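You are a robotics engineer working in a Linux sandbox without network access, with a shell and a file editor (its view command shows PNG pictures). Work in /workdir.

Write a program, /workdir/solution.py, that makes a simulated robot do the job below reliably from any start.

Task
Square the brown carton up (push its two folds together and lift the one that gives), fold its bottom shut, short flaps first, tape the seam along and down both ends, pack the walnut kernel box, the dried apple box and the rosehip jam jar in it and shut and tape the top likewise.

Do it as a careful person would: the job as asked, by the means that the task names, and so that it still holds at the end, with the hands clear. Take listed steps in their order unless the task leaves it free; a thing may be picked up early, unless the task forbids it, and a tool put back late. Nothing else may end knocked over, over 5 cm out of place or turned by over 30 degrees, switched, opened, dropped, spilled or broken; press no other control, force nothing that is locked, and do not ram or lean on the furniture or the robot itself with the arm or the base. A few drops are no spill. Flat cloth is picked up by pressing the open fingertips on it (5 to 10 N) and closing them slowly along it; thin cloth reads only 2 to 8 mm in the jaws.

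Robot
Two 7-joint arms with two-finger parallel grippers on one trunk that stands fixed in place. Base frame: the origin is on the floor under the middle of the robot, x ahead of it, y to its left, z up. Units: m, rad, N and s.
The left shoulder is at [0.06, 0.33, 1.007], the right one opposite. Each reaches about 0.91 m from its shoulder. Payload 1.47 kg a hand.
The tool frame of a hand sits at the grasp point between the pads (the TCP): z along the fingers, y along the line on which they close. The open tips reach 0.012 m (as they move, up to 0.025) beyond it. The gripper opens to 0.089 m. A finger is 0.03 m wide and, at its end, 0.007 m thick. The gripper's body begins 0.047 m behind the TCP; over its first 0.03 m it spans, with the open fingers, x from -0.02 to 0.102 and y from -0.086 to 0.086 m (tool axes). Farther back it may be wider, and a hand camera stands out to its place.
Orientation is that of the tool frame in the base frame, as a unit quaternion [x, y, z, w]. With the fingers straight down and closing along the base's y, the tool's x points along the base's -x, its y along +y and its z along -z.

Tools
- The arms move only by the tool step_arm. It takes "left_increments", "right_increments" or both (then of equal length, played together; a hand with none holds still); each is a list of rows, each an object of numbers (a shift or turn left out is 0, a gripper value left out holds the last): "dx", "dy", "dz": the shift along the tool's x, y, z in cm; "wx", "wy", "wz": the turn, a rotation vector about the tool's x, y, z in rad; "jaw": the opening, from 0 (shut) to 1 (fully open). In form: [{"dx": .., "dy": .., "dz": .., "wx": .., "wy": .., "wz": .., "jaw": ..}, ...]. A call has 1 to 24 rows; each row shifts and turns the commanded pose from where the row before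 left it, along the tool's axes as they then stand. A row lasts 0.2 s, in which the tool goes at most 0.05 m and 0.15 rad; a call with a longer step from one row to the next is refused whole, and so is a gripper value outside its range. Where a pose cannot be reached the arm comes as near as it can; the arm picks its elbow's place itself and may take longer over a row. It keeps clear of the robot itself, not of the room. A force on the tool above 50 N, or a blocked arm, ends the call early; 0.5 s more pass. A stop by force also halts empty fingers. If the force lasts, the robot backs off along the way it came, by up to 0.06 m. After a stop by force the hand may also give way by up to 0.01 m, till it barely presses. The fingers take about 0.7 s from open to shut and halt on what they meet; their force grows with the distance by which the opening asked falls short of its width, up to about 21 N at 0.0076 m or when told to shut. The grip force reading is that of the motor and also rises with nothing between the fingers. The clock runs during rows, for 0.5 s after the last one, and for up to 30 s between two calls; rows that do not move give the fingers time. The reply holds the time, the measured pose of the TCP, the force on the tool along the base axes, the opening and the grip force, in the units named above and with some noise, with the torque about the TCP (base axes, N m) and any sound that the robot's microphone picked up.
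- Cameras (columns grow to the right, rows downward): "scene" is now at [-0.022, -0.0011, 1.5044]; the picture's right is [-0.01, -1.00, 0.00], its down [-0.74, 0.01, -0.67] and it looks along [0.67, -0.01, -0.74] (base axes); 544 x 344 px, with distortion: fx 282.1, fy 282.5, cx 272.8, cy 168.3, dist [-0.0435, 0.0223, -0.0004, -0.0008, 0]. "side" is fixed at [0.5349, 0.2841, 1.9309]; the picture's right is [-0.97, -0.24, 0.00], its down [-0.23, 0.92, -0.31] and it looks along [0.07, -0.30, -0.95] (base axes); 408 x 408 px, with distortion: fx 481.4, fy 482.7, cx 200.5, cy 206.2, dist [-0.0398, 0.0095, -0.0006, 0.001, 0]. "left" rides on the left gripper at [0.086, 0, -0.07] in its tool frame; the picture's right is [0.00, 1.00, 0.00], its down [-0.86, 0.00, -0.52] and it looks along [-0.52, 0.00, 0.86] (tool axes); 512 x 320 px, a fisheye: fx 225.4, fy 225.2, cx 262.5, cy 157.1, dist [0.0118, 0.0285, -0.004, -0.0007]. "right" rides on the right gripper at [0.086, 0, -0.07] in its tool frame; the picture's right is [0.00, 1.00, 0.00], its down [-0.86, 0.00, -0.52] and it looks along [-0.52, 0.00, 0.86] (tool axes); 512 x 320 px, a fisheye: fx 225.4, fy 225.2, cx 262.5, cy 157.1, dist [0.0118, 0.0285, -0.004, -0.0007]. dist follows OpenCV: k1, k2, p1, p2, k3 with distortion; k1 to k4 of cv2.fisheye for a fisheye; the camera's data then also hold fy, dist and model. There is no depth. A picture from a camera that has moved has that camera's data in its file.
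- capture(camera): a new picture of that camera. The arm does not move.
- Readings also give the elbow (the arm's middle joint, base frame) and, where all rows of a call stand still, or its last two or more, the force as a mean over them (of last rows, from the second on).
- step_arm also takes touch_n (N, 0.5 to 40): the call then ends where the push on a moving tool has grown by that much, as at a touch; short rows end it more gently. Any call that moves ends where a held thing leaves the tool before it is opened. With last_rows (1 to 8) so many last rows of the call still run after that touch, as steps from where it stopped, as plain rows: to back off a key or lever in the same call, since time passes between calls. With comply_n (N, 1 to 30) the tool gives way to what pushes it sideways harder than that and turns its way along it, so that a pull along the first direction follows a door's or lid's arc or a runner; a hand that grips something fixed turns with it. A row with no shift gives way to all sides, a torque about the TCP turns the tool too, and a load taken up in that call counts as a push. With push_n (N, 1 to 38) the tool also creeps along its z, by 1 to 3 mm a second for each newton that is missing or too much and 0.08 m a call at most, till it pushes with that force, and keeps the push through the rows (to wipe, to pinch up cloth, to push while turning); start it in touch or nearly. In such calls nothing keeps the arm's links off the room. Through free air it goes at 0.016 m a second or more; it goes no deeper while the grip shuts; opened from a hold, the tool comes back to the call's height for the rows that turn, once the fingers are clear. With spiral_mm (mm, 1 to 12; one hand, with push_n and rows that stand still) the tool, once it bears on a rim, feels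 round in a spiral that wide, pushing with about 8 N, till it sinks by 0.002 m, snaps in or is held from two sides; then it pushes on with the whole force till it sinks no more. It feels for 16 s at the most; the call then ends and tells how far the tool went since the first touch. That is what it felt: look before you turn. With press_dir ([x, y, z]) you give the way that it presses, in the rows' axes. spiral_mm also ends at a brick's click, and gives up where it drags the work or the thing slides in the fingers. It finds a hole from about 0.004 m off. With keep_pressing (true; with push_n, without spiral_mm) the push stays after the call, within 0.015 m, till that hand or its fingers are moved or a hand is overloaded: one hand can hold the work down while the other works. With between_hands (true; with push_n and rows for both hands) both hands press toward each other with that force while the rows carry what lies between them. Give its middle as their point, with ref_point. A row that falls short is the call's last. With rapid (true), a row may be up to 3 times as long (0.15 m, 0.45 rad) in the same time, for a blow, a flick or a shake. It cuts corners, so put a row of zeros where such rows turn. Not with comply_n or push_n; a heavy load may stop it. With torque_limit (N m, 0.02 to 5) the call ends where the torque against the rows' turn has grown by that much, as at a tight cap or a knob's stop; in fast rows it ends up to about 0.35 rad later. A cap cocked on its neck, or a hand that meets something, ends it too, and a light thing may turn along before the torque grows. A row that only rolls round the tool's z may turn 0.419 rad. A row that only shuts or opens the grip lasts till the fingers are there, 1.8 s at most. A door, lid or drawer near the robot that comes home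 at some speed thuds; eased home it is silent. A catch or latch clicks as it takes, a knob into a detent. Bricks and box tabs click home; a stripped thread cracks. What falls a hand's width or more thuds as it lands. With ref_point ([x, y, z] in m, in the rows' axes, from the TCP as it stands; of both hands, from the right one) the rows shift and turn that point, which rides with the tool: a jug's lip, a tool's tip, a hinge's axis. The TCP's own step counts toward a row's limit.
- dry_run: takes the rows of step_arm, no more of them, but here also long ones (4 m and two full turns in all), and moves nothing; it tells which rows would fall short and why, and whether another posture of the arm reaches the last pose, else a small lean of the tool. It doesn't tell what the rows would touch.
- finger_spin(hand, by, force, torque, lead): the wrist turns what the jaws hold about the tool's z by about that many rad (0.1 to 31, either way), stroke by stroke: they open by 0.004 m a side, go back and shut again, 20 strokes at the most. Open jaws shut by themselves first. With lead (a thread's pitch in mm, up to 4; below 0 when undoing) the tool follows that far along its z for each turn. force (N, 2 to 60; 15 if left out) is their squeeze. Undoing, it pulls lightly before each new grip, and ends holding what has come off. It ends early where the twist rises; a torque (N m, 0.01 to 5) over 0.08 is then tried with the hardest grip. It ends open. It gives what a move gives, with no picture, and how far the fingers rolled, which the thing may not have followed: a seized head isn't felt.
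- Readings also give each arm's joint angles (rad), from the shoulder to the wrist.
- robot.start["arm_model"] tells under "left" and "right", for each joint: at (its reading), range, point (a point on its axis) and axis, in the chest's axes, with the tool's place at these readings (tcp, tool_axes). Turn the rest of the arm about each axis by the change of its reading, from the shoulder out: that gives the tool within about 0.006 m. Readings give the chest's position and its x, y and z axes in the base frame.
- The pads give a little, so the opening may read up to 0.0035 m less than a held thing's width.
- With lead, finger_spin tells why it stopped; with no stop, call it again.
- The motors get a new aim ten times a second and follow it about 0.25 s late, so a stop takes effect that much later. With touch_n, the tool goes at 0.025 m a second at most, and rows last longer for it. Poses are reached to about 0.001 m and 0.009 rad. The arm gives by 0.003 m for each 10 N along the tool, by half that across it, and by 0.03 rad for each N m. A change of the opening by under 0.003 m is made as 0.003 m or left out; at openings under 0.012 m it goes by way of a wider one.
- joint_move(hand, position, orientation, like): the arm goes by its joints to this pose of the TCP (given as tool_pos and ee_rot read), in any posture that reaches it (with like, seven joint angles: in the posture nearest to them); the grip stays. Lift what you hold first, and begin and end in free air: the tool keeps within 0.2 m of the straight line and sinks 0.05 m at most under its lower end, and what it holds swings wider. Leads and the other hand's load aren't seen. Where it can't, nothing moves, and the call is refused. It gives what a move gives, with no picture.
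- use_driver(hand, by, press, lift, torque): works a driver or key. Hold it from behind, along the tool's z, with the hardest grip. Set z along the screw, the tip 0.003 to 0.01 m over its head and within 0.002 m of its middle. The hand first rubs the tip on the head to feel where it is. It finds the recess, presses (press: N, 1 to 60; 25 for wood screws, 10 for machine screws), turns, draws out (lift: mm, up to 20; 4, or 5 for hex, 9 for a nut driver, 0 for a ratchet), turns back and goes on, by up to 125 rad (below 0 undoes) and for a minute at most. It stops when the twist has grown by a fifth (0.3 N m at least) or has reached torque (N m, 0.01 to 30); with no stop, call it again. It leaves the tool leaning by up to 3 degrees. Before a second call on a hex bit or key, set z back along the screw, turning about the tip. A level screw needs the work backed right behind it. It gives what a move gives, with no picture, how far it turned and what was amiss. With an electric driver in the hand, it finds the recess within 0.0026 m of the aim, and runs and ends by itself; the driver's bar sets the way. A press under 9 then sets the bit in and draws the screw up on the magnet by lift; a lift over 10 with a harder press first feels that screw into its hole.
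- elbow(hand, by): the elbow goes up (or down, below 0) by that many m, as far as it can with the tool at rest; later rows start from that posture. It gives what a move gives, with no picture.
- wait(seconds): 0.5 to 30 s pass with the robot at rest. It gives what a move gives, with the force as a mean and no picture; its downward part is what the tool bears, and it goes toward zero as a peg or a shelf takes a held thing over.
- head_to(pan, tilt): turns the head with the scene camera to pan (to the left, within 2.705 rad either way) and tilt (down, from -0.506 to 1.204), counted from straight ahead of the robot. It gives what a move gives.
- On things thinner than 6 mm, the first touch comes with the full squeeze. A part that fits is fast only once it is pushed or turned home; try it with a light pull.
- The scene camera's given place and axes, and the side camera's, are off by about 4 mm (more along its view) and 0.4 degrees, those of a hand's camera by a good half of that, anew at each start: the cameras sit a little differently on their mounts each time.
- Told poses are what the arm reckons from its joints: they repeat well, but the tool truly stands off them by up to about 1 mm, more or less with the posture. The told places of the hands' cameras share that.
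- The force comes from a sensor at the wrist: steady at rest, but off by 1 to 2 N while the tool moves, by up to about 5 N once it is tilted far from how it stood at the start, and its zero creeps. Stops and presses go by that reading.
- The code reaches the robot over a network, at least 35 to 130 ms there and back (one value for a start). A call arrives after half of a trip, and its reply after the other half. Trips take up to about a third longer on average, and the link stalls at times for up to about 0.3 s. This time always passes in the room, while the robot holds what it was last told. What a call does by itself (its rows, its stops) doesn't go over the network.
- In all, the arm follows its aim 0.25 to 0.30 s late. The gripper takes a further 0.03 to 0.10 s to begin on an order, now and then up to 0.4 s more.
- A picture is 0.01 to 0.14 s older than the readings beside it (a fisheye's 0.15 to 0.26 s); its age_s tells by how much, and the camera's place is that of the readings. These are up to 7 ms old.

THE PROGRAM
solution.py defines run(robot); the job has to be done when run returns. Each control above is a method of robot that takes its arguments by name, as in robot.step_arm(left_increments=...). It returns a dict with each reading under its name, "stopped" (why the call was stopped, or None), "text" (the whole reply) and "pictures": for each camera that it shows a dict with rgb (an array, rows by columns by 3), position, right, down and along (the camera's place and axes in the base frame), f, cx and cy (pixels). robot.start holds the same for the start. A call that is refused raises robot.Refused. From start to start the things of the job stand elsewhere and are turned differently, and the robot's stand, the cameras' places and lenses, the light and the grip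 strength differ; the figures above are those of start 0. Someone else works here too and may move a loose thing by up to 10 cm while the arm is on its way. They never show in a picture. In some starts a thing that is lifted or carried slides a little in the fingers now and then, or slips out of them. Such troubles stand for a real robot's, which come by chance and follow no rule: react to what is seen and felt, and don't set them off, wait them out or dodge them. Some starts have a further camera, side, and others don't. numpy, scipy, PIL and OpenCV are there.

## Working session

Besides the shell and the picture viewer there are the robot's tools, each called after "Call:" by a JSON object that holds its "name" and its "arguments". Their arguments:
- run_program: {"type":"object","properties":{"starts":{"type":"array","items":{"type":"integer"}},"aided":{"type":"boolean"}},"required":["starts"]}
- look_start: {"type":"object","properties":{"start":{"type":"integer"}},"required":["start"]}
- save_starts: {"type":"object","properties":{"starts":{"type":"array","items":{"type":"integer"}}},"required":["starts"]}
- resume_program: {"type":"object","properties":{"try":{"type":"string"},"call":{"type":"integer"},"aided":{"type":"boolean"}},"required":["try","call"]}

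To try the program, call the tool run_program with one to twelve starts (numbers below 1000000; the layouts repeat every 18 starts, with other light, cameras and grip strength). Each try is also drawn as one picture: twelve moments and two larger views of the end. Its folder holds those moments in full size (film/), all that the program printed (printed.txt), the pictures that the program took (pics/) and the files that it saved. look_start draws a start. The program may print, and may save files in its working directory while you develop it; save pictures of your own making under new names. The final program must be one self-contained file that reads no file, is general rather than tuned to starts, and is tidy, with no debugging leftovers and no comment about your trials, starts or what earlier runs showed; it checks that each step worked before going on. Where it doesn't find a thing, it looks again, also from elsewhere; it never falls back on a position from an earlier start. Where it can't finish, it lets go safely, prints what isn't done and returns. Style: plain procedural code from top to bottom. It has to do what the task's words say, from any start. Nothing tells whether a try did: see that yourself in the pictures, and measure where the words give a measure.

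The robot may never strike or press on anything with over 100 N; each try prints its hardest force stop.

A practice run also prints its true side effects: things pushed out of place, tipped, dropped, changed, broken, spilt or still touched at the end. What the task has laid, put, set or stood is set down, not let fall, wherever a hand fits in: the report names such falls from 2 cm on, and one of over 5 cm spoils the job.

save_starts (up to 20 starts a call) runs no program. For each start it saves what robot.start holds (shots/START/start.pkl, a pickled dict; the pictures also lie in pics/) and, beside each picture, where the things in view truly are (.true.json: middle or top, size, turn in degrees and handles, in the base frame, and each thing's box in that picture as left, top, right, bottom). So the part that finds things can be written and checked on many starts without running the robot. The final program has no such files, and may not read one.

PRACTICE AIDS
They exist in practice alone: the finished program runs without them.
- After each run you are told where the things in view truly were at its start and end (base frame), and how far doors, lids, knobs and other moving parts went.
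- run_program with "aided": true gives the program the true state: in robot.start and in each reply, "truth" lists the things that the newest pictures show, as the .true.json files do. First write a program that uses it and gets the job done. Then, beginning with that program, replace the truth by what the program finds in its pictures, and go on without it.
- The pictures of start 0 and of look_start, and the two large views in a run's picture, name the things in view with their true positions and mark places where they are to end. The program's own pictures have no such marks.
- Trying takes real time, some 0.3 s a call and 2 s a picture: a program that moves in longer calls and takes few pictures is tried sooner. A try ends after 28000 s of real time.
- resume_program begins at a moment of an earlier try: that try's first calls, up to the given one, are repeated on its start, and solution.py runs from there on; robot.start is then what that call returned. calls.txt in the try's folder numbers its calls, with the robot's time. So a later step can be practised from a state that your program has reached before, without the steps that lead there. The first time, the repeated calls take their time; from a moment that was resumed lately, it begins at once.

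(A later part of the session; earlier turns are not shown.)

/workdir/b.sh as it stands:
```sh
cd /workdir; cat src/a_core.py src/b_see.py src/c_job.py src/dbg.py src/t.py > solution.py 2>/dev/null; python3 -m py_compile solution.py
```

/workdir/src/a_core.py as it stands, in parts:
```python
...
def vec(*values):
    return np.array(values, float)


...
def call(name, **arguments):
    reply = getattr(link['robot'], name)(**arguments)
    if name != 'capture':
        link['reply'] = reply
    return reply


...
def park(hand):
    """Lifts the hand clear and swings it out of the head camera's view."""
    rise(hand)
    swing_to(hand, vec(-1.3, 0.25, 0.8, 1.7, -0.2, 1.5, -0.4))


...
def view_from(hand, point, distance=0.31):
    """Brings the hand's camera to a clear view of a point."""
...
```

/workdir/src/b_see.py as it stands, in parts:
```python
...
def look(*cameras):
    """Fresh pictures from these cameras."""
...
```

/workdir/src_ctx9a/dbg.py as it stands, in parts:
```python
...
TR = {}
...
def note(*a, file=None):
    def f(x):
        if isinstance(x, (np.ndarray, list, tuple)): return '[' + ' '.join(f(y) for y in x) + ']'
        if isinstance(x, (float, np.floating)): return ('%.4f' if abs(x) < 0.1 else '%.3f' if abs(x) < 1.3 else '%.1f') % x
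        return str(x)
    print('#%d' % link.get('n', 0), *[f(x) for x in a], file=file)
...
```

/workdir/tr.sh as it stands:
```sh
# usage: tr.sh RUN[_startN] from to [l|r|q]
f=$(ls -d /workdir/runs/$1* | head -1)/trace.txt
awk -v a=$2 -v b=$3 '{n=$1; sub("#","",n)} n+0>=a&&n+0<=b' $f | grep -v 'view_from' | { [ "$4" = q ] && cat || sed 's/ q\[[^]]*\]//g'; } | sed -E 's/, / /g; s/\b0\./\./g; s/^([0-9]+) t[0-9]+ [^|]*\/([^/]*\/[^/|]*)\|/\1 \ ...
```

Call:
{"name": "run_program", "arguments": {"starts": [45,46,47,48,49,50], "aided": true}}

```text
start 45: the program ran to its end; ended at 909 s after 490 calls; force stops 0; side effects: none; picture: runs/070_start45/film.png
truly, at the start (base frame, m): brown carton middle [0.664, -0.219, 0.742], turned -97.0 degrees; walnut kernel box middle [0.778, 0.159, 0.769], turned -14.0 degrees; brown carton inside top [0.622, -0.213, 0.813], turned -97.0 degrees; dried apple box middle [0.755, 0.067, 0.767], turned -9.0 degrees; rosehip jam jar middle [0.801, 0.249, 0.781], turned -4.0 degrees; brown carton back bottom flap middle [0.563, -0.347, 0.751], turned to 0.0 degrees (shut 90.0, open 0.0); brown carton front bottom flap middle [0.581, -0.208, 0.742], turned to 0.0 degrees (shut 90.0, open 0.0); brown carton left bottom flap middle [0.588, -0.178, 0.748], turned to 0.0 degrees (shut 90.0, open 0.0); brown carton back wall middle [0.646, -0.357, 0.751], turned to 178.0 degrees (shut 90.0, open 0.0); brown carton left wall middle [0.668, -0.189, 0.748], turned to 2.0 degrees (shut 90.0, open 0.0)
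truly, at the end (base frame, m): brown carton middle [0.645, -0.14, 0.79], turned -38.0 degrees; walnut kernel box middle [0.662, -0.242, 0.767], turned -125.0 degrees; brown carton inside top [0.601, -0.196, 0.748], turned -38.0 degrees; dried apple box middle [0.545, -0.156, 0.765], turned -125.0 degrees; rosehip jam jar middle [0.613, -0.187, 0.775], turned -129.0 degrees; brown carton right top flap middle [0.655, -0.239, 0.834], turned to 90.0 degrees (shut 90.0, open 0.0); brown carton right wall middle [0.684, -0.26, 0.79], turned to 87.8 degrees (shut 90.0, open 0.0); brown carton back top flap middle [0.583, -0.228, 0.838], turned to 90.2 degrees (shut 90.0, open 0.0); brown carton front top flap middle [0.623, -0.168, 0.838], turned to 90.3 degrees (shut 90.0, open 0.0); brown carton left wall middle [0.523, -0.136, 0.79], turned to 87.8 degrees (shut 90.0, open 0.0); brown carton left top flap middle [0.552, -0.157, 0.834], turned to 90.0 degrees (shut 90.0, open 0.0); brown carton back wall middle [0.562, -0.256, 0.79], turned to 92.2 degrees (shut 90.0, open 0.0); brown carton left bottom flap middle [0.552, -0.157, 0.745], turned to 89.7 degrees (shut 90.0, open 0.0); brown carton back bottom flap middle [0.583, -0.228, 0.742], turned to 90.0 degrees (shut 90.0, open 0.0); brown carton front bottom flap middle [0.623, -0.168, 0.742], turned to 90.0 degrees (shut 90.0, open 0.0); blue tape gun middle [0.737, -0.553, 0.769], turned -11.0 degrees
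truly, parts that move: brown carton back bottom flap turns from 90 (shut) to 0 (open) degrees: 0 at the start, -1.6 to 90.3 on the way, 90 at the end; brown carton front bottom flap turns from 90 (shut) to 0 (open) degrees: 0 at the start, -1.4 to 90.3 on the way, 90 at the end; brown carton left bottom flap turns from 90 (shut) to 0 (open) degrees: 0 at the start, 0 to 119.3 on the way, 89.7 at the end; brown carton back wall turns from 90 (shut) to 0 (open) degrees: 178 at the start, 45 to 178 on the way, 92.2 at the end; brown carton left wall turns from 90 (shut) to 0 (open) degrees: 2 at the start, 2 to 135 on the way, 87.8 at the end; brown carton back top flap turns from 90 (shut) to 0 (open) degrees: 0 at the start, -107.3 to 90.3 on the way, 90.2 at the end; brown carton front top flap turns from 90 (shut) to 0 (open) degrees: 0 at the start, -0.5 to 90.3 on the way, 90.3 at the end; brown carton left top flap turns from 90 (shut) to 0 (open) degrees: 0 at the start, -2.7 to 117 on the way, 90 at the end
#94 short [61 97]
#127 in hand [-0.0005 0.0027 11.9] 1.5
#133 in hand [0.0107 0.0013 39.3] 1.6
#140 in hand [0.0015 0.0032 15.5] 1.6
#198 tape [0.643 0.788 1.018 1.018 0.942]
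#198 tape [0.829 0.693 0.945 0.951 0.934]
#235 bent [0.0000 1.6 1.7] [1.4 -2.1 3.5]
#236 eased [-0.200 2.4 1.5] [1.200 -1.6 5.5]
#243 pinch walnut kernel box 14 0 0
#249 see pack_goods/pack/pick_up/confirm walnut kernel box (0.788 0.186 -16) q1.43 moved 30 err 3 -2 -0.8 
Trying again, because the walnut kernel box is no longer where it was.
#254 pinch walnut kernel box 14 0 0
#264 drag 15 [-0.0088 -0.0326 0.0000] [-0.400 0.0000 0.100]
#265 dragged [-0.200 -0.500 2.9]
#271 pinch walnut kernel box 14 0 0
#290 rest walnut kernel box 0.0084 [-0.400 0.0000 0.600]
#298 pushed walnut kernel box [-3.6 1.6 0.700] [-0.0044 -0.0359]
#307 pinch dried apple box 14 0 0
#327 rest dried apple box 0.0096 [-0.200 0.0000 -0.700]
#335 pushed dried apple box [1.7 -0.800 0.900] [-0.0033 0.0330]
#344 pinch rosehip jam jar 14 0 0
#361 rest rosehip jam jar -0.0010 [-0.100 -0.200 -0.500]
#389 short [57 85]
#411 see shut_flaps carton (0.611 -0.203 52) q0.35 moved 3 err 0 -10 0.2 bb=89 bt=90 fb=89 ft=90 lb=90 lt=90 lw=88 rt=90
#422 in hand [-0.0008 0.0030 12.5] 1.6
#428 in hand [0.0110 0.0018 40.1] 1.7
#435 in hand [-0.0010 0.0027 13.4] 1.6
#490 tape [0.599 0.756 0.981 0.970 0.998]
#490 tape [0.801 0.679 0.913 0.984 0.974]
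#490 DONE

start 46: the program ran to its end; ended at 162 s after 95 calls; force stops 0; side effects: none; picture: runs/070_start46/film.png
truly, at the start (base frame, m): brown carton middle [0.667, -0.201, 0.742], turned -110.0 degrees; walnut kernel box middle [0.664, 0.128, 0.769], turned -82.0 degrees; brown carton inside top [0.627, -0.187, 0.813], turned -110.0 degrees; dried apple box middle [0.57, 0.114, 0.767], turned -76.0 degrees; rosehip jam jar middle [0.755, 0.141, 0.781], turned -72.0 degrees; brown carton back bottom flap middle [0.541, -0.305, 0.751], turned to 0.0 degrees (shut 90.0, open 0.0); brown carton front bottom flap middle [0.588, -0.173, 0.742], turned to 0.0 degrees (shut 90.0, open 0.0); brown carton left bottom flap middle [0.602, -0.146, 0.748], turned to 0.0 degrees (shut 90.0, open 0.0); brown carton back wall middle [0.62, -0.333, 0.751], turned to 178.0 degrees (shut 90.0, open 0.0); brown carton left wall middle [0.677, -0.172, 0.748], turned to 2.0 degrees (shut 90.0, open 0.0); brown carton back top flap middle [0.699, -0.361, 0.751], turned to 0.0 degrees (shut 90.0, open 0.0); brown carton front top flap middle [0.746, -0.229, 0.742], turned to 0.0 degrees (shut 90.0, open 0.0); brown carton left top flap middle [0.752, -0.199, 0.748], turned to 0.0 degrees (shut 90.0, open 0.0)
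truly, at the end (base frame, m): brown carton middle [0.576, -0.262, 0.859], turned -38.0 degrees; walnut kernel box middle [0.664, 0.128, 0.769], turned -82.0 degrees; brown carton inside top [0.62, -0.206, 0.901], turned -38.0 degrees; dried apple box middle [0.57, 0.114, 0.767], turned -76.0 degrees; rosehip jam jar middle [0.755, 0.141, 0.781], turned -72.0 degrees; brown carton right bottom flap middle [0.682, -0.252, 0.924], turned to 54.8 degrees (shut 90.0, open 0.0); brown carton front bottom flap middle [0.576, -0.263, 0.943], turned to -1.5 degrees (shut 90.0, open 0.0); brown carton back bottom flap middle [0.672, -0.154, 0.943], turned to -1.4 degrees (shut 90.0, open 0.0); brown carton left bottom flap middle [0.567, -0.166, 0.92], turned to 62.3 degrees (shut 90.0, open 0.0); brown carton left wall middle [0.544, -0.145, 0.859], turned to 86.2 degrees (shut 90.0, open 0.0); brown carton right wall middle [0.704, -0.271, 0.859], turned to 86.2 degrees (shut 90.0, open 0.0); brown carton back wall middle [0.672, -0.155, 0.859], turned to 93.8 degrees (shut 90.0, open 0.0); brown carton left top flap middle [0.544, -0.145, 0.779], turned to 0.0 degrees (shut 90.0, open 0.0); brown carton right top flap middle [0.704, -0.271, 0.779], turned to -0.0 degrees (shut 90.0, open 0.0); brown carton front top flap middle [0.576, -0.262, 0.775], turned to -0.4 degrees (shut 90.0, open 0.0); brown carton back top flap middle [0.671, -0.155, 0.775], turned to 1.2 degrees (shut 90.0, open 0.0)
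truly, parts that move: brown carton back bottom flap turns from 90 (shut) to 0 (open) degrees: 0 at the start, -1.6 to 0 on the way, -1.4 at the end; brown carton front bottom flap turns from 90 (shut) to 0 (open) degrees: 0 at the start, -1.5 to 0 on the way, -1.5 at the end; brown carton left bottom flap turns from 90 (shut) to 0 (open) degrees: 0 at the start, 0 to 120.2 on the way, 62.3 at the end; brown carton back wall turns from 90 (shut) to 0 (open) degrees: 178 at the start, 45 to 178 on the way, 93.8 at the end; brown carton left wall turns from 90 (shut) to 0 (open) degrees: 2 at the start, 2 to 135 on the way, 86.2 at the end; brown carton back top flap turns from 90 (shut) to 0 (open) degrees: 0 at the start, 0 to 1.2 on the way, 1.2 at the end; brown carton front top flap turns from 90 (shut) to 0 (open) degrees: 0 at the start, -0.5 to 0.1 on the way, -0.4 at the end; brown carton left top flap turns from 90 (shut) to 0 (open) degrees: 0 at the start, 0 to 0 on the way, 0 at the end
#95 GIVEUP the short flaps are not folded

start 47: the program ran to its end; ended at 222 s after 127 calls; force stops 0; side effects: parcel back bottom is still touched; parcel front bottom is still touched; picture: runs/070_start47/film.png
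truly, at the start (base frame, m): walnut kernel box middle [0.696, 0.218, 0.769], turned -149.0 degrees; brown carton inside top [0.629, -0.14, 0.813], turned -81.0 degrees; dried apple box middle [0.647, 0.3, 0.767], turned -144.0 degrees; rosehip jam jar middle [0.744, 0.139, 0.781], turned -139.0 degrees; produce board middle [0.695, 0.221, 0.744], turned -149.0 degrees; brown carton left bottom flap middle [0.587, -0.116, 0.748], turned to 0.0 degrees (shut 90.0, open 0.0); brown carton front bottom flap middle [0.588, -0.146, 0.742], turned to 0.0 degrees (shut 90.0, open 0.0); brown carton back bottom flap middle [0.61, -0.284, 0.751], turned to 0.0 degrees (shut 90.0, open 0.0)
truly, at the end (base frame, m): brown carton middle [0.564, -0.255, 0.859], turned -37.0 degrees; walnut kernel box middle [0.696, 0.218, 0.769], turned -149.0 degrees; brown carton inside top [0.607, -0.198, 0.901], turned -37.0 degrees; dried apple box middle [0.647, 0.3, 0.767], turned -144.0 degrees; rosehip jam jar middle [0.744, 0.139, 0.781], turned -139.0 degrees; brown carton left bottom flap middle [0.555, -0.161, 0.903], turned to 89.6 degrees (shut 90.0, open 0.0); brown carton left wall middle [0.528, -0.138, 0.859], turned to 87.8 degrees (shut 90.0, open 0.0); brown carton front bottom flap middle [0.585, -0.227, 0.909], turned to 86.8 degrees (shut 90.0, open 0.0); brown carton back bottom flap middle [0.633, -0.172, 0.909], turned to 87.0 degrees (shut 90.0, open 0.0); brown carton back wall middle [0.654, -0.143, 0.859], turned to 92.2 degrees (shut 90.0, open 0.0); brown carton right bottom flap middle [0.663, -0.238, 0.903], turned to 89.6 degrees (shut 90.0, open 0.0); brown carton left top flap middle [0.528, -0.138, 0.779], turned to 0.0 degrees (shut 90.0, open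 0.0); brown carton front top flap middle [0.564, -0.255, 0.775], turned to 0.1 degrees (shut 90.0, open 0.0); brown carton back top flap middle [0.653, -0.145, 0.775], turned to 2.8 degrees (shut 90.0, open 0.0); brown carton right wall middle [0.691, -0.26, 0.859], turned to 87.8 degrees (shut 90.0, open 0.0); brown carton right top flap middle [0.69, -0.26, 0.779], turned to -0.0 degrees (shut 90.0, open 0.0)
truly, parts that move: brown carton left bottom flap turns from 90 (shut) to 0 (open) degrees: 0 at the start, 0 to 119.7 on the way, 89.6 at the end; brown carton front bottom flap turns from 90 (shut) to 0 (open) degrees: 0 at the start, -1.4 to 90.3 on the way, 86.8 at the end; brown carton back bottom flap turns from 90 (shut) to 0 (open) degrees: 0 at the start, -1.5 to 90.3 on the way, 87 at the end; brown carton back wall turns from 90 (shut) to 0 (open) degrees: 178 at the start, 45 to 178 on the way, 92.2 at the end; brown carton left wall turns from 90 (shut) to 0 (open) degrees: 2 at the start, 2 to 135 on the way, 87.8 at the end; brown carton back top flap turns from 90 (shut) to 0 (open) degrees: 0 at the start, 0 to 2.9 on the way, 2.8 at the end; brown carton front top flap turns from 90 (shut) to 0 (open) degrees: 0 at the start, 0 to 1 on the way, 0.1 at the end; brown carton left top flap turns from 90 (shut) to 0 (open) degrees: 0 at the start, 0 to 0 on the way, 0 at the end
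#91 short [57 57]
#123 in hand [0.0000 0.0015 11.8] 1.5
#127 !! whole_job:1544/tape:1250/seat_gun:1134 joint_move stopped (right hand): the held thing left the tool; the commanded pose is now the measured one F [1.000 0.0000 4.0] [-0.0000 1.000 -0.0000]
#127 GIVEUP the tape gun slipped from the fingers

start 48: the program ran to its end; ended at 304 s after 171 calls; force stops 0; side effects: parcel left bottom is still touched; parcel back bottom is still touched; parcel front bottom is still touched; parcel gun is still touched; picture: runs/070_start48/film.png
truly, at the start (base frame, m): walnut kernel box middle [0.711, 0.032, 0.769], turned -99.0 degrees; brown carton inside top [0.612, -0.195, 0.813], turned -94.0 degrees; dried apple box middle [0.617, 0.048, 0.767], turned -94.0 degrees; rosehip jam jar middle [0.802, 0.018, 0.781], turned -89.0 degrees; brown carton back bottom flap middle [0.562, -0.333, 0.751], turned to 0.0 degrees (shut 90.0, open 0.0); brown carton front bottom flap middle [0.57, -0.193, 0.742], turned to 0.0 degrees (shut 90.0, open 0.0); brown carton left bottom flap middle [0.576, -0.163, 0.748], turned to 0.0 degrees (shut 90.0, open 0.0); brown carton back wall middle [0.645, -0.338, 0.751], turned to 178.0 degrees (shut 90.0, open 0.0); produce board middle [0.708, 0.033, 0.744], turned -99.0 degrees; brown carton left wall middle [0.656, -0.168, 0.748], turned to 2.0 degrees (shut 90.0, open 0.0); brown carton back top flap middle [0.729, -0.343, 0.751], turned to 0.0 degrees (shut 90.0, open 0.0)
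truly, at the end (base frame, m): brown carton middle [0.549, -0.146, 0.859], turned -77.0 degrees; walnut kernel box middle [0.72, 0.048, 0.769], turned -105.0 degrees; brown carton inside top [0.618, -0.129, 0.901], turned -77.0 degrees; dried apple box middle [0.628, 0.072, 0.767], turned -100.0 degrees; rosehip jam jar middle [0.809, 0.024, 0.781], turned -95.0 degrees; brown carton back bottom flap middle [0.654, -0.121, 0.907], turned to 90.3 degrees (shut 90.0, open 0.0); brown carton front bottom flap middle [0.583, -0.137, 0.907], turned to 90.3 degrees (shut 90.0, open 0.0); brown carton left bottom flap middle [0.603, -0.065, 0.903], turned to 90.0 degrees (shut 90.0, open 0.0); brown carton right bottom flap middle [0.634, -0.194, 0.903], turned to 90.0 degrees (shut 90.0, open 0.0); blue tape gun middle [0.481, -0.113, 1.014], turned -48.0 degrees; brown carton back wall middle [0.688, -0.113, 0.859], turned to 90.2 degrees (shut 90.0, open 0.0); brown carton left wall middle [0.595, -0.03, 0.859], turned to 89.8 degrees (shut 90.0, open 0.0); brown carton right wall middle [0.642, -0.228, 0.859], turned to 89.8 degrees (shut 90.0, open 0.0); brown carton back top flap middle [0.687, -0.113, 0.775], turned to 3.1 degrees (shut 90.0, open 0.0); brown carton front top flap middle [0.548, -0.146, 0.775], turned to -0.6 degrees (shut 90.0, open 0.0); brown carton left top flap middle [0.595, -0.031, 0.779], turned to 1.5 degrees (shut 90.0, open 0.0)
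truly, parts that move: brown carton back bottom flap turns from 90 (shut) to 0 (open) degrees: 0 at the start, -1.6 to 90.3 on the way, 90.3 at the end; brown carton front bottom flap turns from 90 (shut) to 0 (open) degrees: 0 at the start, -1.4 to 90.3 on the way, 90.3 at the end; brown carton left bottom flap turns from 90 (shut) to 0 (open) degrees: 0 at the start, 0 to 119.1 on the way, 90 at the end; brown carton back wall turns from 90 (shut) to 0 (open) degrees: 178 at the start, 45 to 178 on the way, 90.2 at the end; brown carton left wall turns from 90 (shut) to 0 (open) degrees: 2 at the start, 2 to 135 on the way, 89.8 at the end; brown carton back top flap turns from 90 (shut) to 0 (open) degrees: 0 at the start, 0 to 4.9 on the way, 3.1 at the end; brown carton front top flap turns from 90 (shut) to 0 (open) degrees: 0 at the start, -0.8 to 1.6 on the way, -0.6 at the end; brown carton left top flap turns from 90 (shut) to 0 (open) degrees: 0 at the start, 0 to 1.8 on the way, 1.5 at the end
#93 short [61 53]
#126 in hand [0.0003 0.0020 12.9] 1.6
#132 in hand [0.0110 0.0015 39.7] 1.7
#139 in hand [-0.0013 0.0025 11.2] 1.5
#171 GIVEUP the roller does not bear on the carton

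start 49: the program ran to its end; ended at 300 s after 168 calls; force stops 0; side effects: parcel left bottom is still touched; parcel back bottom is still touched; parcel gun is still touched; parcel gun does not stay where it was left; picture: runs/070_start49/film.png
truly, at the start (base frame, m): brown carton middle [0.652, -0.193, 0.742], turned -72.0 degrees; walnut kernel box middle [0.712, 0.088, 0.769], turned -12.0 degrees; brown carton inside top [0.612, -0.206, 0.813], turned -72.0 degrees; dried apple box middle [0.693, -0.005, 0.767], turned -6.0 degrees; rosehip jam jar middle [0.731, 0.178, 0.781], turned -2.0 degrees; brown carton left bottom flap middle [0.567, -0.189, 0.748], turned to 0.0 degrees (shut 90.0, open 0.0); brown carton front bottom flap middle [0.572, -0.219, 0.742], turned to 0.0 degrees (shut 90.0, open 0.0); brown carton left wall middle [0.643, -0.164, 0.748], turned to 2.0 degrees (shut 90.0, open 0.0); produce board middle [0.711, 0.085, 0.744], turned -12.0 degrees; brown carton back bottom flap middle [0.617, -0.352, 0.751], turned to 0.0 degrees (shut 90.0, open 0.0); brown carton back wall middle [0.696, -0.325, 0.751], turned to 178.0 degrees (shut 90.0, open 0.0)
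truly, at the end (base frame, m): brown carton middle [0.517, -0.129, 0.859], turned -85.0 degrees; walnut kernel box middle [0.73, 0.094, 0.769], turned -5.0 degrees; brown carton inside top [0.589, -0.122, 0.9], turned -85.0 degrees; dried apple box middle [0.721, 0.0, 0.767], turned 0.0 degrees; rosehip jam jar middle [0.738, 0.186, 0.781], turned 5.0 degrees; brown carton back bottom flap middle [0.625, -0.125, 0.906], turned to 90.3 degrees (shut 90.0, open 0.0); brown carton front bottom flap middle [0.553, -0.125, 0.908], turned to 87.5 degrees (shut 90.0, open 0.0); brown carton right bottom flap middle [0.596, -0.191, 0.902], turned to 89.9 degrees (shut 90.0, open 0.0); brown carton left bottom flap middle [0.581, -0.06, 0.902], turned to 89.9 degrees (shut 90.0, open 0.0); brown carton back wall middle [0.66, -0.122, 0.857], turned to 92.8 degrees (shut 90.0, open 0.0); blue tape gun middle [0.592, -0.217, 1.042], turned -94.0 degrees; brown carton left wall middle [0.579, -0.024, 0.858], turned to 87.2 degrees (shut 90.0, open 0.0); brown carton back top flap middle [0.651, -0.123, 0.774], turned to 13.5 degrees (shut 90.0, open 0.0); brown carton left top flap middle [0.578, -0.024, 0.778], turned to -0.4 degrees (shut 90.0, open 0.0); brown carton right top flap middle [0.596, -0.227, 0.778], turned to 0.0 degrees (shut 90.0, open 0.0); brown carton front top flap middle [0.516, -0.129, 0.775], turned to 1.4 degrees (shut 90.0, open 0.0)
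truly, parts that move: brown carton left bottom flap turns from 90 (shut) to 0 (open) degrees: 0 at the start, 0 to 119.1 on the way, 89.9 at the end; brown carton front bottom flap turns from 90 (shut) to 0 (open) degrees: 0 at the start, -1.5 to 90.3 on the way, 87.5 at the end; brown carton left wall turns from 90 (shut) to 0 (open) degrees: 2 at the start, 2 to 135 on the way, 87.2 at the end; brown carton back bottom flap turns from 90 (shut) to 0 (open) degrees: 0 at the start, -1.6 to 90.3 on the way, 90.3 at the end; brown carton back wall turns from 90 (shut) to 0 (open) degrees: 178 at the start, 45 to 178 on the way, 92.8 at the end; brown carton back top flap turns from 90 (shut) to 0 (open) degrees: 0 at the start, 0 to 14.6 on the way, 13.5 at the end; brown carton front top flap turns from 90 (shut) to 0 (open) degrees: 0 at the start, -0.1 to 1.6 on the way, 1.4 at the end; brown carton left top flap turns from 90 (shut) to 0 (open) degrees: 0 at the start, -0.4 to 0 on the way, -0.4 at the end
#92 short [61 57]
#125 in hand [-0.0003 0.0008 13.2] 1.6
#131 in hand [0.0112 0.0008 39.5] 1.6
#138 in hand [-0.0013 0.0013 12.9] 1.4
#168 GIVEUP the roller does not bear on the carton

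start 50: the program ran to its end; ended at 875 s after 493 calls; force stops 0; side effects: none; picture: runs/070_start50/film.png
truly, at the start (base frame, m): walnut kernel box middle [0.65, 0.152, 0.769], turned -28.0 degrees; brown carton inside top [0.604, -0.123, 0.813], turned -89.0 degrees; dried apple box middle [0.606, 0.067, 0.767], turned -22.0 degrees; rosehip jam jar middle [0.693, 0.233, 0.781], turned -18.0 degrees; brown carton left bottom flap middle [0.565, -0.094, 0.748], turned to 0.0 degrees (shut 90.0, open 0.0); brown carton front bottom flap middle [0.562, -0.124, 0.742], turned to 0.0 degrees (shut 90.0, open 0.0); produce board middle [0.649, 0.149, 0.744], turned -28.0 degrees; brown carton back bottom flap middle [0.565, -0.264, 0.751], turned to 0.0 degrees (shut 90.0, open 0.0); brown carton left wall middle [0.645, -0.092, 0.748], turned to 2.0 degrees (shut 90.0, open 0.0); brown carton back wall middle [0.649, -0.262, 0.751], turned to 178.0 degrees (shut 90.0, open 0.0); brown carton left top flap middle [0.725, -0.09, 0.748], turned to 0.0 degrees (shut 90.0, open 0.0); brown carton front top flap middle [0.73, -0.12, 0.742], turned to 0.0 degrees (shut 90.0, open 0.0); brown carton back top flap middle [0.733, -0.26, 0.751], turned to 0.0 degrees (shut 90.0, open 0.0)
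truly, at the end (base frame, m): brown carton middle [0.65, -0.141, 0.79], turned -37.0 degrees; walnut kernel box middle [0.666, -0.247, 0.767], turned -125.0 degrees; brown carton inside top [0.607, -0.198, 0.748], turned -37.0 degrees; dried apple box middle [0.548, -0.16, 0.765], turned -125.0 degrees; rosehip jam jar middle [0.613, -0.201, 0.775], turned -3.0 degrees; brown carton right top flap middle [0.661, -0.24, 0.834], turned to 90.0 degrees (shut 90.0, open 0.0); brown carton right wall middle [0.69, -0.261, 0.79], turned to 87.8 degrees (shut 90.0, open 0.0); brown carton left wall middle [0.527, -0.138, 0.79], turned to 87.8 degrees (shut 90.0, open 0.0); brown carton left top flap middle [0.556, -0.159, 0.834], turned to 90.0 degrees (shut 90.0, open 0.0); brown carton back top flap middle [0.589, -0.23, 0.838], turned to 90.1 degrees (shut 90.0, open 0.0); brown carton front top flap middle [0.628, -0.169, 0.838], turned to 90.3 degrees (shut 90.0, open 0.0); brown carton back wall middle [0.567, -0.258, 0.79], turned to 92.2 degrees (shut 90.0, open 0.0); brown carton left bottom flap middle [0.556, -0.159, 0.745], turned to 89.7 degrees (shut 90.0, open 0.0); brown carton back bottom flap middle [0.589, -0.23, 0.742], turned to 90.0 degrees (shut 90.0, open 0.0); brown carton front bottom flap middle [0.628, -0.169, 0.742], turned to 90.0 degrees (shut 90.0, open 0.0); blue tape gun middle [0.723, -0.51, 0.769], turned -2.0 degrees
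truly, parts that move: brown carton left bottom flap turns from 90 (shut) to 0 (open) degrees: 0 at the start, 0 to 119.4 on the way, 89.7 at the end; brown carton front bottom flap turns from 90 (shut) to 0 (open) degrees: 0 at the start, -1.5 to 90.3 on the way, 90 at the end; brown carton back bottom flap turns from 90 (shut) to 0 (open) degrees: 0 at the start, -1.5 to 90.3 on the way, 90 at the end; brown carton left wall turns from 90 (shut) to 0 (open) degrees: 2 at the start, 2 to 135 on the way, 87.8 at the end; brown carton back wall turns from 90 (shut) to 0 (open) degrees: 178 at the start, 45 to 178 on the way, 92.2 at the end; brown carton left top flap turns from 90 (shut) to 0 (open) degrees: 0 at the start, -1.5 to 116.6 on the way, 90 at the end; brown carton front top flap turns from 90 (shut) to 0 (open) degrees: 0 at the start, -0.3 to 90.4 on the way, 90.3 at the end; brown carton back top flap turns from 90 (shut) to 0 (open) degrees: 0 at the start, -107.9 to 90.3 on the way, 90.1 at the end
Trying again, because the fold did not give.
#39 see square_up/find carton (0.648 -0.156 1) q0.38 moved 36 err -2 4 0.1 
#113 short [61 57]
#145 in hand [-0.0015 -0.0003 16.4] 1.5
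#151 in hand [0.0107 -0.0013 42.7] 1.8
#158 in hand [-0.0022 -0.0003 17.2] 1.5
#219 tape [0.637 0.768 1.054 1.031 0.952]
#219 tape [0.799 0.688 0.964 0.970 0.941]
#256 bent [1.000 2.2 1.5] [0.400 -2.6 3.2]
#257 eased [1.100 2.7 1.3] [-0.100 -1.9 4.8]
#265 pinch walnut kernel box 0 0 0
#284 rest walnut kernel box -0.0002 [-0.200 0.500 0.600]
#292 pushed walnut kernel box [-3.6 1.7 1.7] [-0.0052 -0.0347]
#301 pinch dried apple box 0 0 0
#320 rest dried apple box 0.0003 [0.700 0.0000 0.500]
#328 pushed dried apple box [1.5 -0.200 0.500] [-0.0046 0.0343]
#337 pinch rosehip jam jar 0 0 0
#356 rest rosehip jam jar -0.0013 [1.000 0.200 -0.100]
#384 short [57 57]
#418 in hand [-0.0025 -0.0003 16.6] 1.5
#424 in hand [0.0103 -0.0010 42.3] 1.8
#431 in hand [-0.0030 -0.0008 18.9] 1.5
#433 see tape carton (0.616 -0.203 53) q0.39 moved 10 err 2 -10 0.4 bb=90 bt=90 fb=90 ft=90 lb=90 lt=90 lw=88 rt=90
#452 !! whole_job:1548/tape:1252/tape_seam:1197 step_arm stopped in row 3 (left hand): the held thing left the tool; the commanded pose is now the measured one F [1.000 -0.0000 0.0000] [0.0000 -0.0000 -4.0]
#493 tape [0.706 0.807 1.068 0.998 0.961]
#493 tape [0.792 0.685 0.956 0.973 0.974]
#493 DONE
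```

```bash
cd /workdir && sh tr.sh 070_start47 118 127 q | cut -d'|' -f1,3 | cut -c1-170; sh tr.sh 070_start48 122 133 q | cut -d'|' -f1,3 | cut -c1-170; sh tr.sh 070_start48 140 171 | cut -c1-150;  ls runs/070_start47/film
```

```text
118 look:1584/look:524 | [.663 -.486 .833] F[.1 -.1 -.3] w0.0453 q[-1.1 .9 1.1 1.7 -1.0 .9 .5]
#119 see tape/take_gun/confirm tape gun (.662 -.487 -10) q1.52 moved 2 err 3 1 -.2 
120 attempt:439/take_gun:1116 | [.662 -.487 .772] F[-.2 -.5 .3] w0.0453 q[-1.0 1.0 1.0 1.7 -1.1 .8 .5]
121 take_gun:1117/take:323 | [.662 -.487 .772] F[.2 -.3 .1] w0.0220 q[-1.0 1.0 1.0 1.7 -1.1 .8 .5]
122 look:1584/look:524 | [.662 -.487 .772] F[-.8 -.7 .3] w0.0220 q[-1.0 1.0 1.0 1.7 -1.1 .8 .5]
124 attempt:439/take_gun:1119 | [.611 -.487 1.032] F[-.3 .0 -4.1] w0.0220 q[-1.4 .6 1.4 1.7 -.6 1.2 .3]
125 tape:1250/seat_gun:1134 | [.636 -.46 1.061] F[.7 .0 -4.0] w0.0220 q[-1.4 .6 1.4 1.6 -.3 1.1 .8]
126 tape:1250/seat_gun:1134 | [.669 -.468 1.094] F[-.1 .6 -4.1] w0.0220 q[-1.4 .6 1.3 1.5 .1 1.0 1.2]
127 tape:1250/seat_gun:1134 | [.705 -.523 1.108] F[-.1 .7 -.1] w0.0000 q[-1.4 .8 1.2 1.5 .5 .9 1.6]
#122 see tape/take_gun/confirm tape gun (.638 -.528 -7) q1.53 moved 1 err -4 0 -.9 
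123 attempt:439/take_gun:1116 | [.638 -.528 .772] F[.1 .1 .3] w0.0452 q[-1.1 .9 1.0 1.8 -1.0 .8 .4]
124 take_gun:1117/take:323 | [.638 -.528 .772] F[-.8 -.1 .6] w0.0220 q[-1.1 .9 1.0 1.8 -1.0 .8 .4]
125 look:1584/look:524 | [.638 -.528 .772] F[-.9 -.3 .8] w0.0220 q[-1.1 .9 1.0 1.8 -1.0 .8 .4]
127 attempt:439/take_gun:1119 | [.588 -.528 1.032] F[.0 .0 -4.0] w0.0220 q[-1.5 .6 1.5 1.7 -.6 1.2 .1]
128 tape:1250/seat_gun:1134 | [.622 -.491 1.063] F[.0 -.2 -3.1] w0.0220 q[-1.5 .6 1.4 1.6 -.2 1.1 .6]
129 tape:1250/seat_gun:1134 | [.662 -.485 1.097] F[.5 .4 -3.3] w0.0220 q[-1.4 .6 1.3 1.6 .2 1.0 1.1]
130 tape:1250/seat_gun:1134 | [.705 -.523 1.106] F[.4 .1 -2.5] w0.0220 q[-1.4 .7 1.2 1.5 .6 .9 1.6]
131 look:1584/look:524 | [.705 -.524 1.106] F[.2 .2 -3.3] w0.0220 q[-1.4 .8 1.2 1.5 .6 .9 1.6]
133 tape:1250/seat_gun:1140 | [.741 -.487 .956] F[.2 .0 -3.9] w0.0220 q[-.7 .8 .6 1.2 -.0 1.0 2.1]
140 look:1584/look:524 | [.542 -.151 .928] F[-3.3 1.8 16.9] w0.0220 | [.705 -.523 1.106] F[.2 .3 -2.8] w0.0220
#141 see tape carton (.609 -.201 53) q0.38 moved 3 err -2 -1 .4 bb=90 fb=90 lb=90 lw=88 rb=90
142 tape:1252/tape_seam:1185 | [.542 -.151 .928] F[-3.5 1.9 16.8] w0.0220 | [.77 -.459 1.115] F[.0 .2 -3.2] w0.0220
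143 tape:1252/tape_seam:1185 | [.542 -.151 .928] F[-4.0 2.6 17.0] w0.0220 | [.825 -.366 1.117] F[.4 .3 -3.1] w0.0220
144 tape:1252/tape_seam:1187 | [.542 -.151 .928] F[-3.7 1.9 16.9] w0.0220 | [.8 -.347 .999] F[.1 -.5 -2.9] w0.0220
145 tape:1252/tape_seam:1188 | [.542 -.151 .928] F[-3.3 1.7 16.8] w0.0220 | [.799 -.346 1.0] F[-.1 .1 -3.2] w0.0220
146 tape_seam:1190/bear:1176 | [.542 -.151 .928] F[-3.5 1.8 16.9] w0.0220 | [.779 -.334 1.004] F[4.4 -2.6 -2.2] w0.0225
#146 bear [-.102 -.0620 0 114 4.5] [4.5 -2.7 1.000] .0225
147 tape_seam:1190/bear:1176 | [.542 -.151 .928] F[-3.6 2.0 16.9] w0.0220 | [.779 -.334 1.003] F[4.0 -2.4 -3.1] w0.0225
#147 bear [-.102 -.0620 0 114 4.5] [4.1 -2.5 .100] .0225
148 tape_seam:1190/bear:1176 | [.542 -.151 .928] F[-3.5 1.9 16.8] w0.0220 | [.779 -.334 1.025] F[3.5 -2.5 -3.6] w0.0225
#148 bear [-.102 -.0400 0 114 4.5] [3.6 -2.6 -.400] .0225
149 tape_seam:1190/bear:1176 | [.542 -.151 .928] F[-3.6 1.9 16.8] w0.0220 | [.779 -.334 1.049] F[3.7 -2.5 -3.5] w0.0225
#149 bear [-.102 -.0150 0 114 4.5] [3.8 -2.6 -.300] .0225
150 tape:1252/tape_seam:1191 | [.542 -.151 .928] F[-3.4 1.8 16.8] w0.0220 | [.739 -.303 1.091] F[2.3 -2.1 -3.1] w0.0225
151 tape:1252/tape_seam:1191 | [.542 -.151 .928] F[-3.2 1.9 16.8] w0.0220 | [.686 -.265 1.106] F[4.7 -3.1 -.1] w0.0225
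152 tape:1252/tape_seam:1191 | [.542 -.151 .928] F[-3.3 2.0 16.7] w0.0220 | [.686 -.265 1.106] F[4.7 -3.3 .0] w0.0225
#152 corner [4.8 -3.4 3.2] .0225
153 tape_seam:1195/bear:1176 | [.542 -.151 .928] F[-3.3 1.9 16.6] w0.0220 | [.679 -.259 1.106] F[5.7 -4.1 3.9] w0.0235
#153 bear [-.0850 .0020 90 80 9] [5.8 -4.2 7.1] .0235
154 tape_seam:1195/bear:1176 | [.542 -.151 .928] F[-3.1 1.8 16.6] w0.0220 | [.679 -.259 1.106] F[5.5 -4.2 5.7] w0.0235
#154 bear [-.0850 .0020 90 80 9] [5.6 -4.3 8.9] .0235
155 tape_seam:1195/bear:1176 | [.542 -.151 .928] F[-3.3 1.8 16.6] w0.0220 | [.662 -.246 1.104] F[7.0 -4.2 5.1] w0.0300
#155 bear [-.0450 .0020 90 85 9] [7.1 -4.3 8.3] .0300
156 tape_seam:1195/bear:1176 | [.542 -.151 .928] F[-3.5 1.9 16.7] w0.0220 | [.644 -.233 1.102] F[8.2 -5.1 4.7] w0.0372
#156 bear [-.0050 .0020 90 90 9] [8.3 -5.2 7.9] .0372
157 tape:1252/tape_seam:1197 | [.622 -.122 .937] F[-3.0 7.8 1.8] w0.0000 | [.642 -.236 1.094] F[2.6 -7.1 -3.8] w0.0272
158 tape:1252/tape_seam:1199 | [.622 -.123 .936] F[-2.9 8.0 1.4] w0.0000 | [.642 -.235 1.094] F[2.3 -7.0 -2.8] w0.0275
159 tape:1252/tape_seam:1200 | [.622 -.123 .93] F[-5.5 8.2 16.8] w0.0000 | [.642 -.235 1.094] F[2.7 -7.0 -3.8] w0.0275
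160 tape_seam:1204/bear:1176 | [.622 -.123 .93] F[-5.8 8.5 16.6] w0.0000 | [.58 -.189 1.101] F[5.1 -9.4 .3] w0.0307
#160 bear [.0400 .0020 90 80 8] [5.2 -9.5 3.5] .0307
161 tape_seam:1204/bear:1176 | [.623 -.123 .93] F[-4.6 9.0 16.1] w0.0000 | [.579 -.188 1.1] F[3.5 -9.6 3.7] w0.0307
#161 bear [.0400 .0020 90 80 8] [3.6 -9.7 6.9] .0307
162 tape_seam:1204/bear:1176 | [.624 -.123 .93] F[-1.5 7.1 16.2] w0.0000 | [.486 -.114 1.087] F[.5 -1.4 3.4] w0.0293
#162 bear [.0850 .0020 90 60 8] [.600 -1.5 6.6] .0293
163 tape_seam:1204/bear:1176 | [.624 -.123 .93] F[-1.9 6.2 16.1] w0.0000 | [.486 -.114 1.087] F[.7 -1.1 4.0] w0.0293
#163 bear [.0850 .0020 90 60 8] [.800 -1.200 7.2] .0293
164 tape:1252/tape_seam:1205 | [.623 -.124 .93] F[-1.7 3.8 16.5] w0.0000 | [.418 -.062 1.039] F[.5 .3 -2.9] w0.0220
165 tape:1252/tape_seam:1205 | [.623 -.124 .93] F[-1.1 4.4 16.4] w0.0000 | [.418 -.063 1.035] F[.3 .1 -3.0] w0.0220
#165 corner [.400 .0000 .200] .0220
166 tape_seam:1209/bear:1176 | [.623 -.124 .93] F[-1.3 3.4 16.3] w0.0000 | [.428 -.07 1.039] F[-.2 -.1 -2.8] w0.0220
#166 bear [.102 -.0120 180 41 4.5] [-.100 -.200 .400] .0220
167 tape_seam:1209/bear:1176 | [.623 -.124 .93] F[-.8 4.1 16.3] w0.0000 | [.431 -.073 1.039] F[.4 .0 -2.4] w0.0220
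#167 bear [.102 -.0120 180 41 4.5] [.500 -.100 .800] .0220
168 tape_seam:1209/bear:1176 | [.623 -.125 .93] F[-.9 2.6 16.3] w0.0000 | [.434 -.075 1.038] F[-.4 -.3 -3.1] w0.0220
#168 bear [.102 -.0120 180 41 4.5] [-.300 -.400 .100] .0220
169 tape_seam:1209/bear:1176 | [.624 -.125 .93] F[1.3 2.2 16.1] w0.0000 | [.437 -.078 1.038] F[-2.0 -.1 -3.0] w0.0220
#169 bear [.102 -.0120 180 41 4.5] [-1.9 -.200 .200] .0220
170 tape_seam:1209/bear:1176 | [.624 -.124 .93] F[2.6 1.4 16.0] w0.0000 | [.439 -.08 1.038] F[-4.0 .1 -2.4] w0.0220
#170 bear [.102 -.0120 180 41 4.5] [-3.9 .0000 .800] .0220
171 tape_seam:1209/bear:1176 | [.624 -.125 .93] F[2.2 .9 16.0] w0.0000 | [.44 -.081 1.038] F[-4.0 .1 -3.0] w0.0220
#171 bear [.102 -.0120 180 41 4.5] [-3.9 .0000 .200] .0220
00_0s.png
01_15s.png
02_29s.png
03_48s.png
04_65s.png
05_86s.png
06_101s.png
07_124s.png
08_147s.png
09_176s.png
10_196s.png
11_222s.png
```

View /workdir/runs/070_start47/film.png

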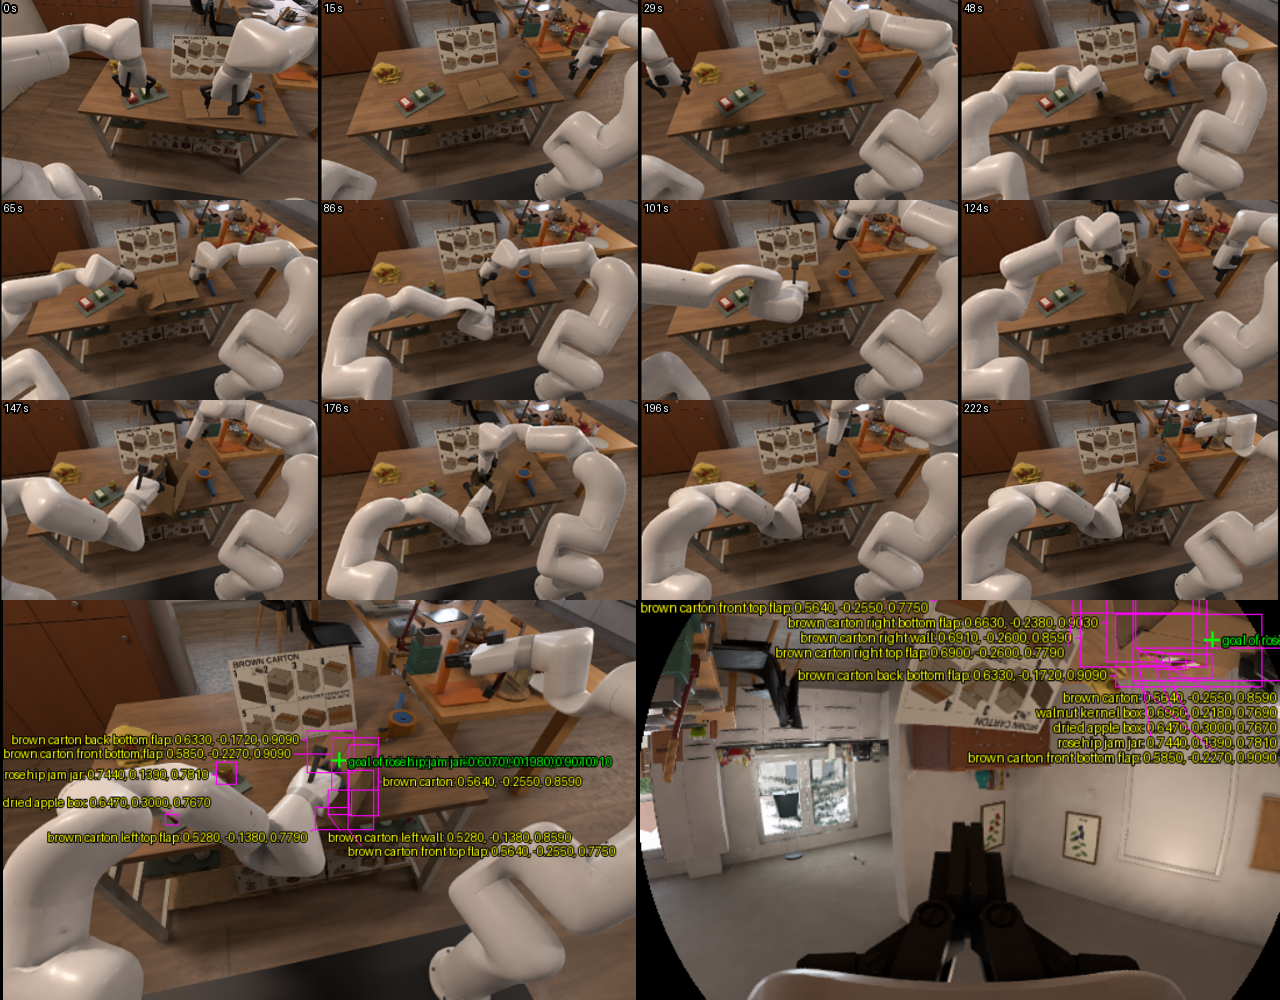

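```bash
cd /workdir && cat > src/t.py <<'EOF'
@guarded
def run(robot):
    call('wait', seconds=2)
    park('right')
    look('scene')
    view_from('right', vec(0.8, -0.5, 0.77), 0.36)
    look('right')
    note(TR.get('blue tape gun'))
EOF
sh b.sh; sed -n 119,128p runs/070_start47/calls.txt; grep -h "joint_move stopped" -r runs/05[5-9]*/printed.txt runs/06*/printed.txt | cut -c1-200; tail -8 runs/057*/trace.txt | cut -d'|' -f1,3 | cut -c1-160; ls -d runs/05[6-9]*
```

```text
119 206.8 s capture
120 209.8 s step_arm
121 211.9 s step_arm
122 212.9 s step_arm
123 213.0 s capture
124 216.8 s step_arm
125 218.7 s joint_move
126 220.2 s joint_move
127 221.9 s joint_move
38 t549 take_gun:714/take:301 | [0.694, -0.664, 0.772] F[-1.7, -0.1, 0.2] w0.0220 q[-0.7, 1.0, 0.2, 1.1, -0.0, 0.9, -0.8]
39 t550 take_gun:715/gun_in_hand:473/look:415 | [0.694, -0.664, 0.772] F[-1.7, -0.2, 0.0] w0.0220 q[-0.7, 1.0, 0.2, 1.1, -0.0, 0.9, -0.8]
41 t554 take_gun:716 | [0.645, -0.665, 1.032] F[-1.2, 0.4, -4.2] w0.0220 q[-0.7, 0.7, 0.2, 1.0, 0.0, 1.4, -0.8]
42 t556 seat_gun:731 | [0.662, -0.629, 1.086] F[-0.9, 0.4, -4.4] w0.0220 q[-0.8, 0.6, 0.4, 1.1, 0.1, 1.3, -0.4]
43 t557 seat_gun:731 | [0.677, -0.591, 1.121] F[-0.7, 0.5, -4.1] w0.0220 q[-0.9, 0.5, 0.6, 1.2, 0.2, 1.2, 0.1]
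44 t559 seat_gun:731 | [0.69, -0.559, 1.126] F[-0.7, 0.7, -4.4] w0.0220 q[-1.1, 0.5, 0.8, 1.3, 0.4, 1.1, 0.6]
45 t560 seat_gun:731 | [0.701, -0.536, 1.112] F[-0.3, 0.5, -4.3] w0.0220 q[-1.2, 0.6, 0.9, 1.4, 0.5, 1.0, 1.1]
46 t561 seat_gun:731 | [0.705, -0.526, 1.107] F[0.1, 0.9, -1.0] w0.0000 q[-1.3, 0.7, 1.1, 1.4, 0.5, 1.0, 1.4]
runs/056_start8
runs/057_start8
runs/058_start8
runs/059_start8
```

Call:
{"name": "resume_program", "arguments": {"try": "070_start47", "call": 127, "aided": true}}

```text
start 47: the program ran to its end; ended at 236 s after 11 calls; force stops 0; side effects: parcel back bottom is still touched; parcel front bottom is still touched; picture: runs/071_start47/film.png
truly, at the start (base frame, m): walnut kernel box middle [0.696, 0.218, 0.769], turned -149.0 degrees; brown carton inside top [0.629, -0.14, 0.813], turned -81.0 degrees; dried apple box middle [0.647, 0.3, 0.767], turned -144.0 degrees; rosehip jam jar middle [0.744, 0.139, 0.781], turned -139.0 degrees; produce board middle [0.695, 0.221, 0.744], turned -149.0 degrees; brown carton left bottom flap middle [0.587, -0.116, 0.748], turned to 0.0 degrees (shut 90.0, open 0.0); brown carton front bottom flap middle [0.588, -0.146, 0.742], turned to 0.0 degrees (shut 90.0, open 0.0); brown carton back bottom flap middle [0.61, -0.284, 0.751], turned to 0.0 degrees (shut 90.0, open 0.0)
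truly, at the end (base frame, m): brown carton middle [0.565, -0.255, 0.859], turned -37.0 degrees; walnut kernel box middle [0.696, 0.218, 0.769], turned -149.0 degrees; brown carton inside top [0.608, -0.198, 0.901], turned -37.0 degrees; dried apple box middle [0.647, 0.3, 0.767], turned -144.0 degrees; rosehip jam jar middle [0.744, 0.139, 0.781], turned -139.0 degrees; brown carton left bottom flap middle [0.556, -0.161, 0.903], turned to 89.5 degrees (shut 90.0, open 0.0); brown carton left wall middle [0.528, -0.138, 0.859], turned to 87.8 degrees (shut 90.0, open 0.0); brown carton front bottom flap middle [0.586, -0.227, 0.909], turned to 86.2 degrees (shut 90.0, open 0.0); brown carton back bottom flap middle [0.633, -0.172, 0.909], turned to 86.4 degrees (shut 90.0, open 0.0); brown carton back wall middle [0.655, -0.144, 0.859], turned to 92.2 degrees (shut 90.0, open 0.0); brown carton right bottom flap middle [0.663, -0.238, 0.903], turned to 89.6 degrees (shut 90.0, open 0.0); brown carton left top flap middle [0.528, -0.138, 0.779], turned to 0.0 degrees (shut 90.0, open 0.0); brown carton front top flap middle [0.565, -0.255, 0.775], turned to 0.1 degrees (shut 90.0, open 0.0); brown carton back top flap middle [0.654, -0.145, 0.775], turned to 2.7 degrees (shut 90.0, open 0.0); brown carton right wall middle [0.691, -0.261, 0.859], turned to 87.8 degrees (shut 90.0, open 0.0); brown carton right top flap middle [0.691, -0.261, 0.779], turned to -0.0 degrees (shut 90.0, open 0.0)
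truly, parts that move: brown carton left bottom flap turns from 90 (shut) to 0 (open) degrees: 0 at the start, 0 to 119.7 on the way, 89.5 at the end; brown carton front bottom flap turns from 90 (shut) to 0 (open) degrees: 0 at the start, -1.4 to 90.3 on the way, 86.2 at the end; brown carton back bottom flap turns from 90 (shut) to 0 (open) degrees: 0 at the start, -1.5 to 90.3 on the way, 86.4 at the end; brown carton back wall turns from 90 (shut) to 0 (open) degrees: 178 at the start, 45 to 178 on the way, 92.2 at the end; brown carton left wall turns from 90 (shut) to 0 (open) degrees: 2 at the start, 2 to 135 on the way, 87.8 at the end; brown carton back top flap turns from 90 (shut) to 0 (open) degrees: 0 at the start, 0 to 2.9 on the way, 2.7 at the end; brown carton front top flap turns from 90 (shut) to 0 (open) degrees: 0 at the start, 0 to 1 on the way, 0.1 at the end; brown carton left top flap turns from 90 (shut) to 0 (open) degrees: 0 at the start, 0 to 0 on the way, 0 at the end
#11 None
#11 DONE
```

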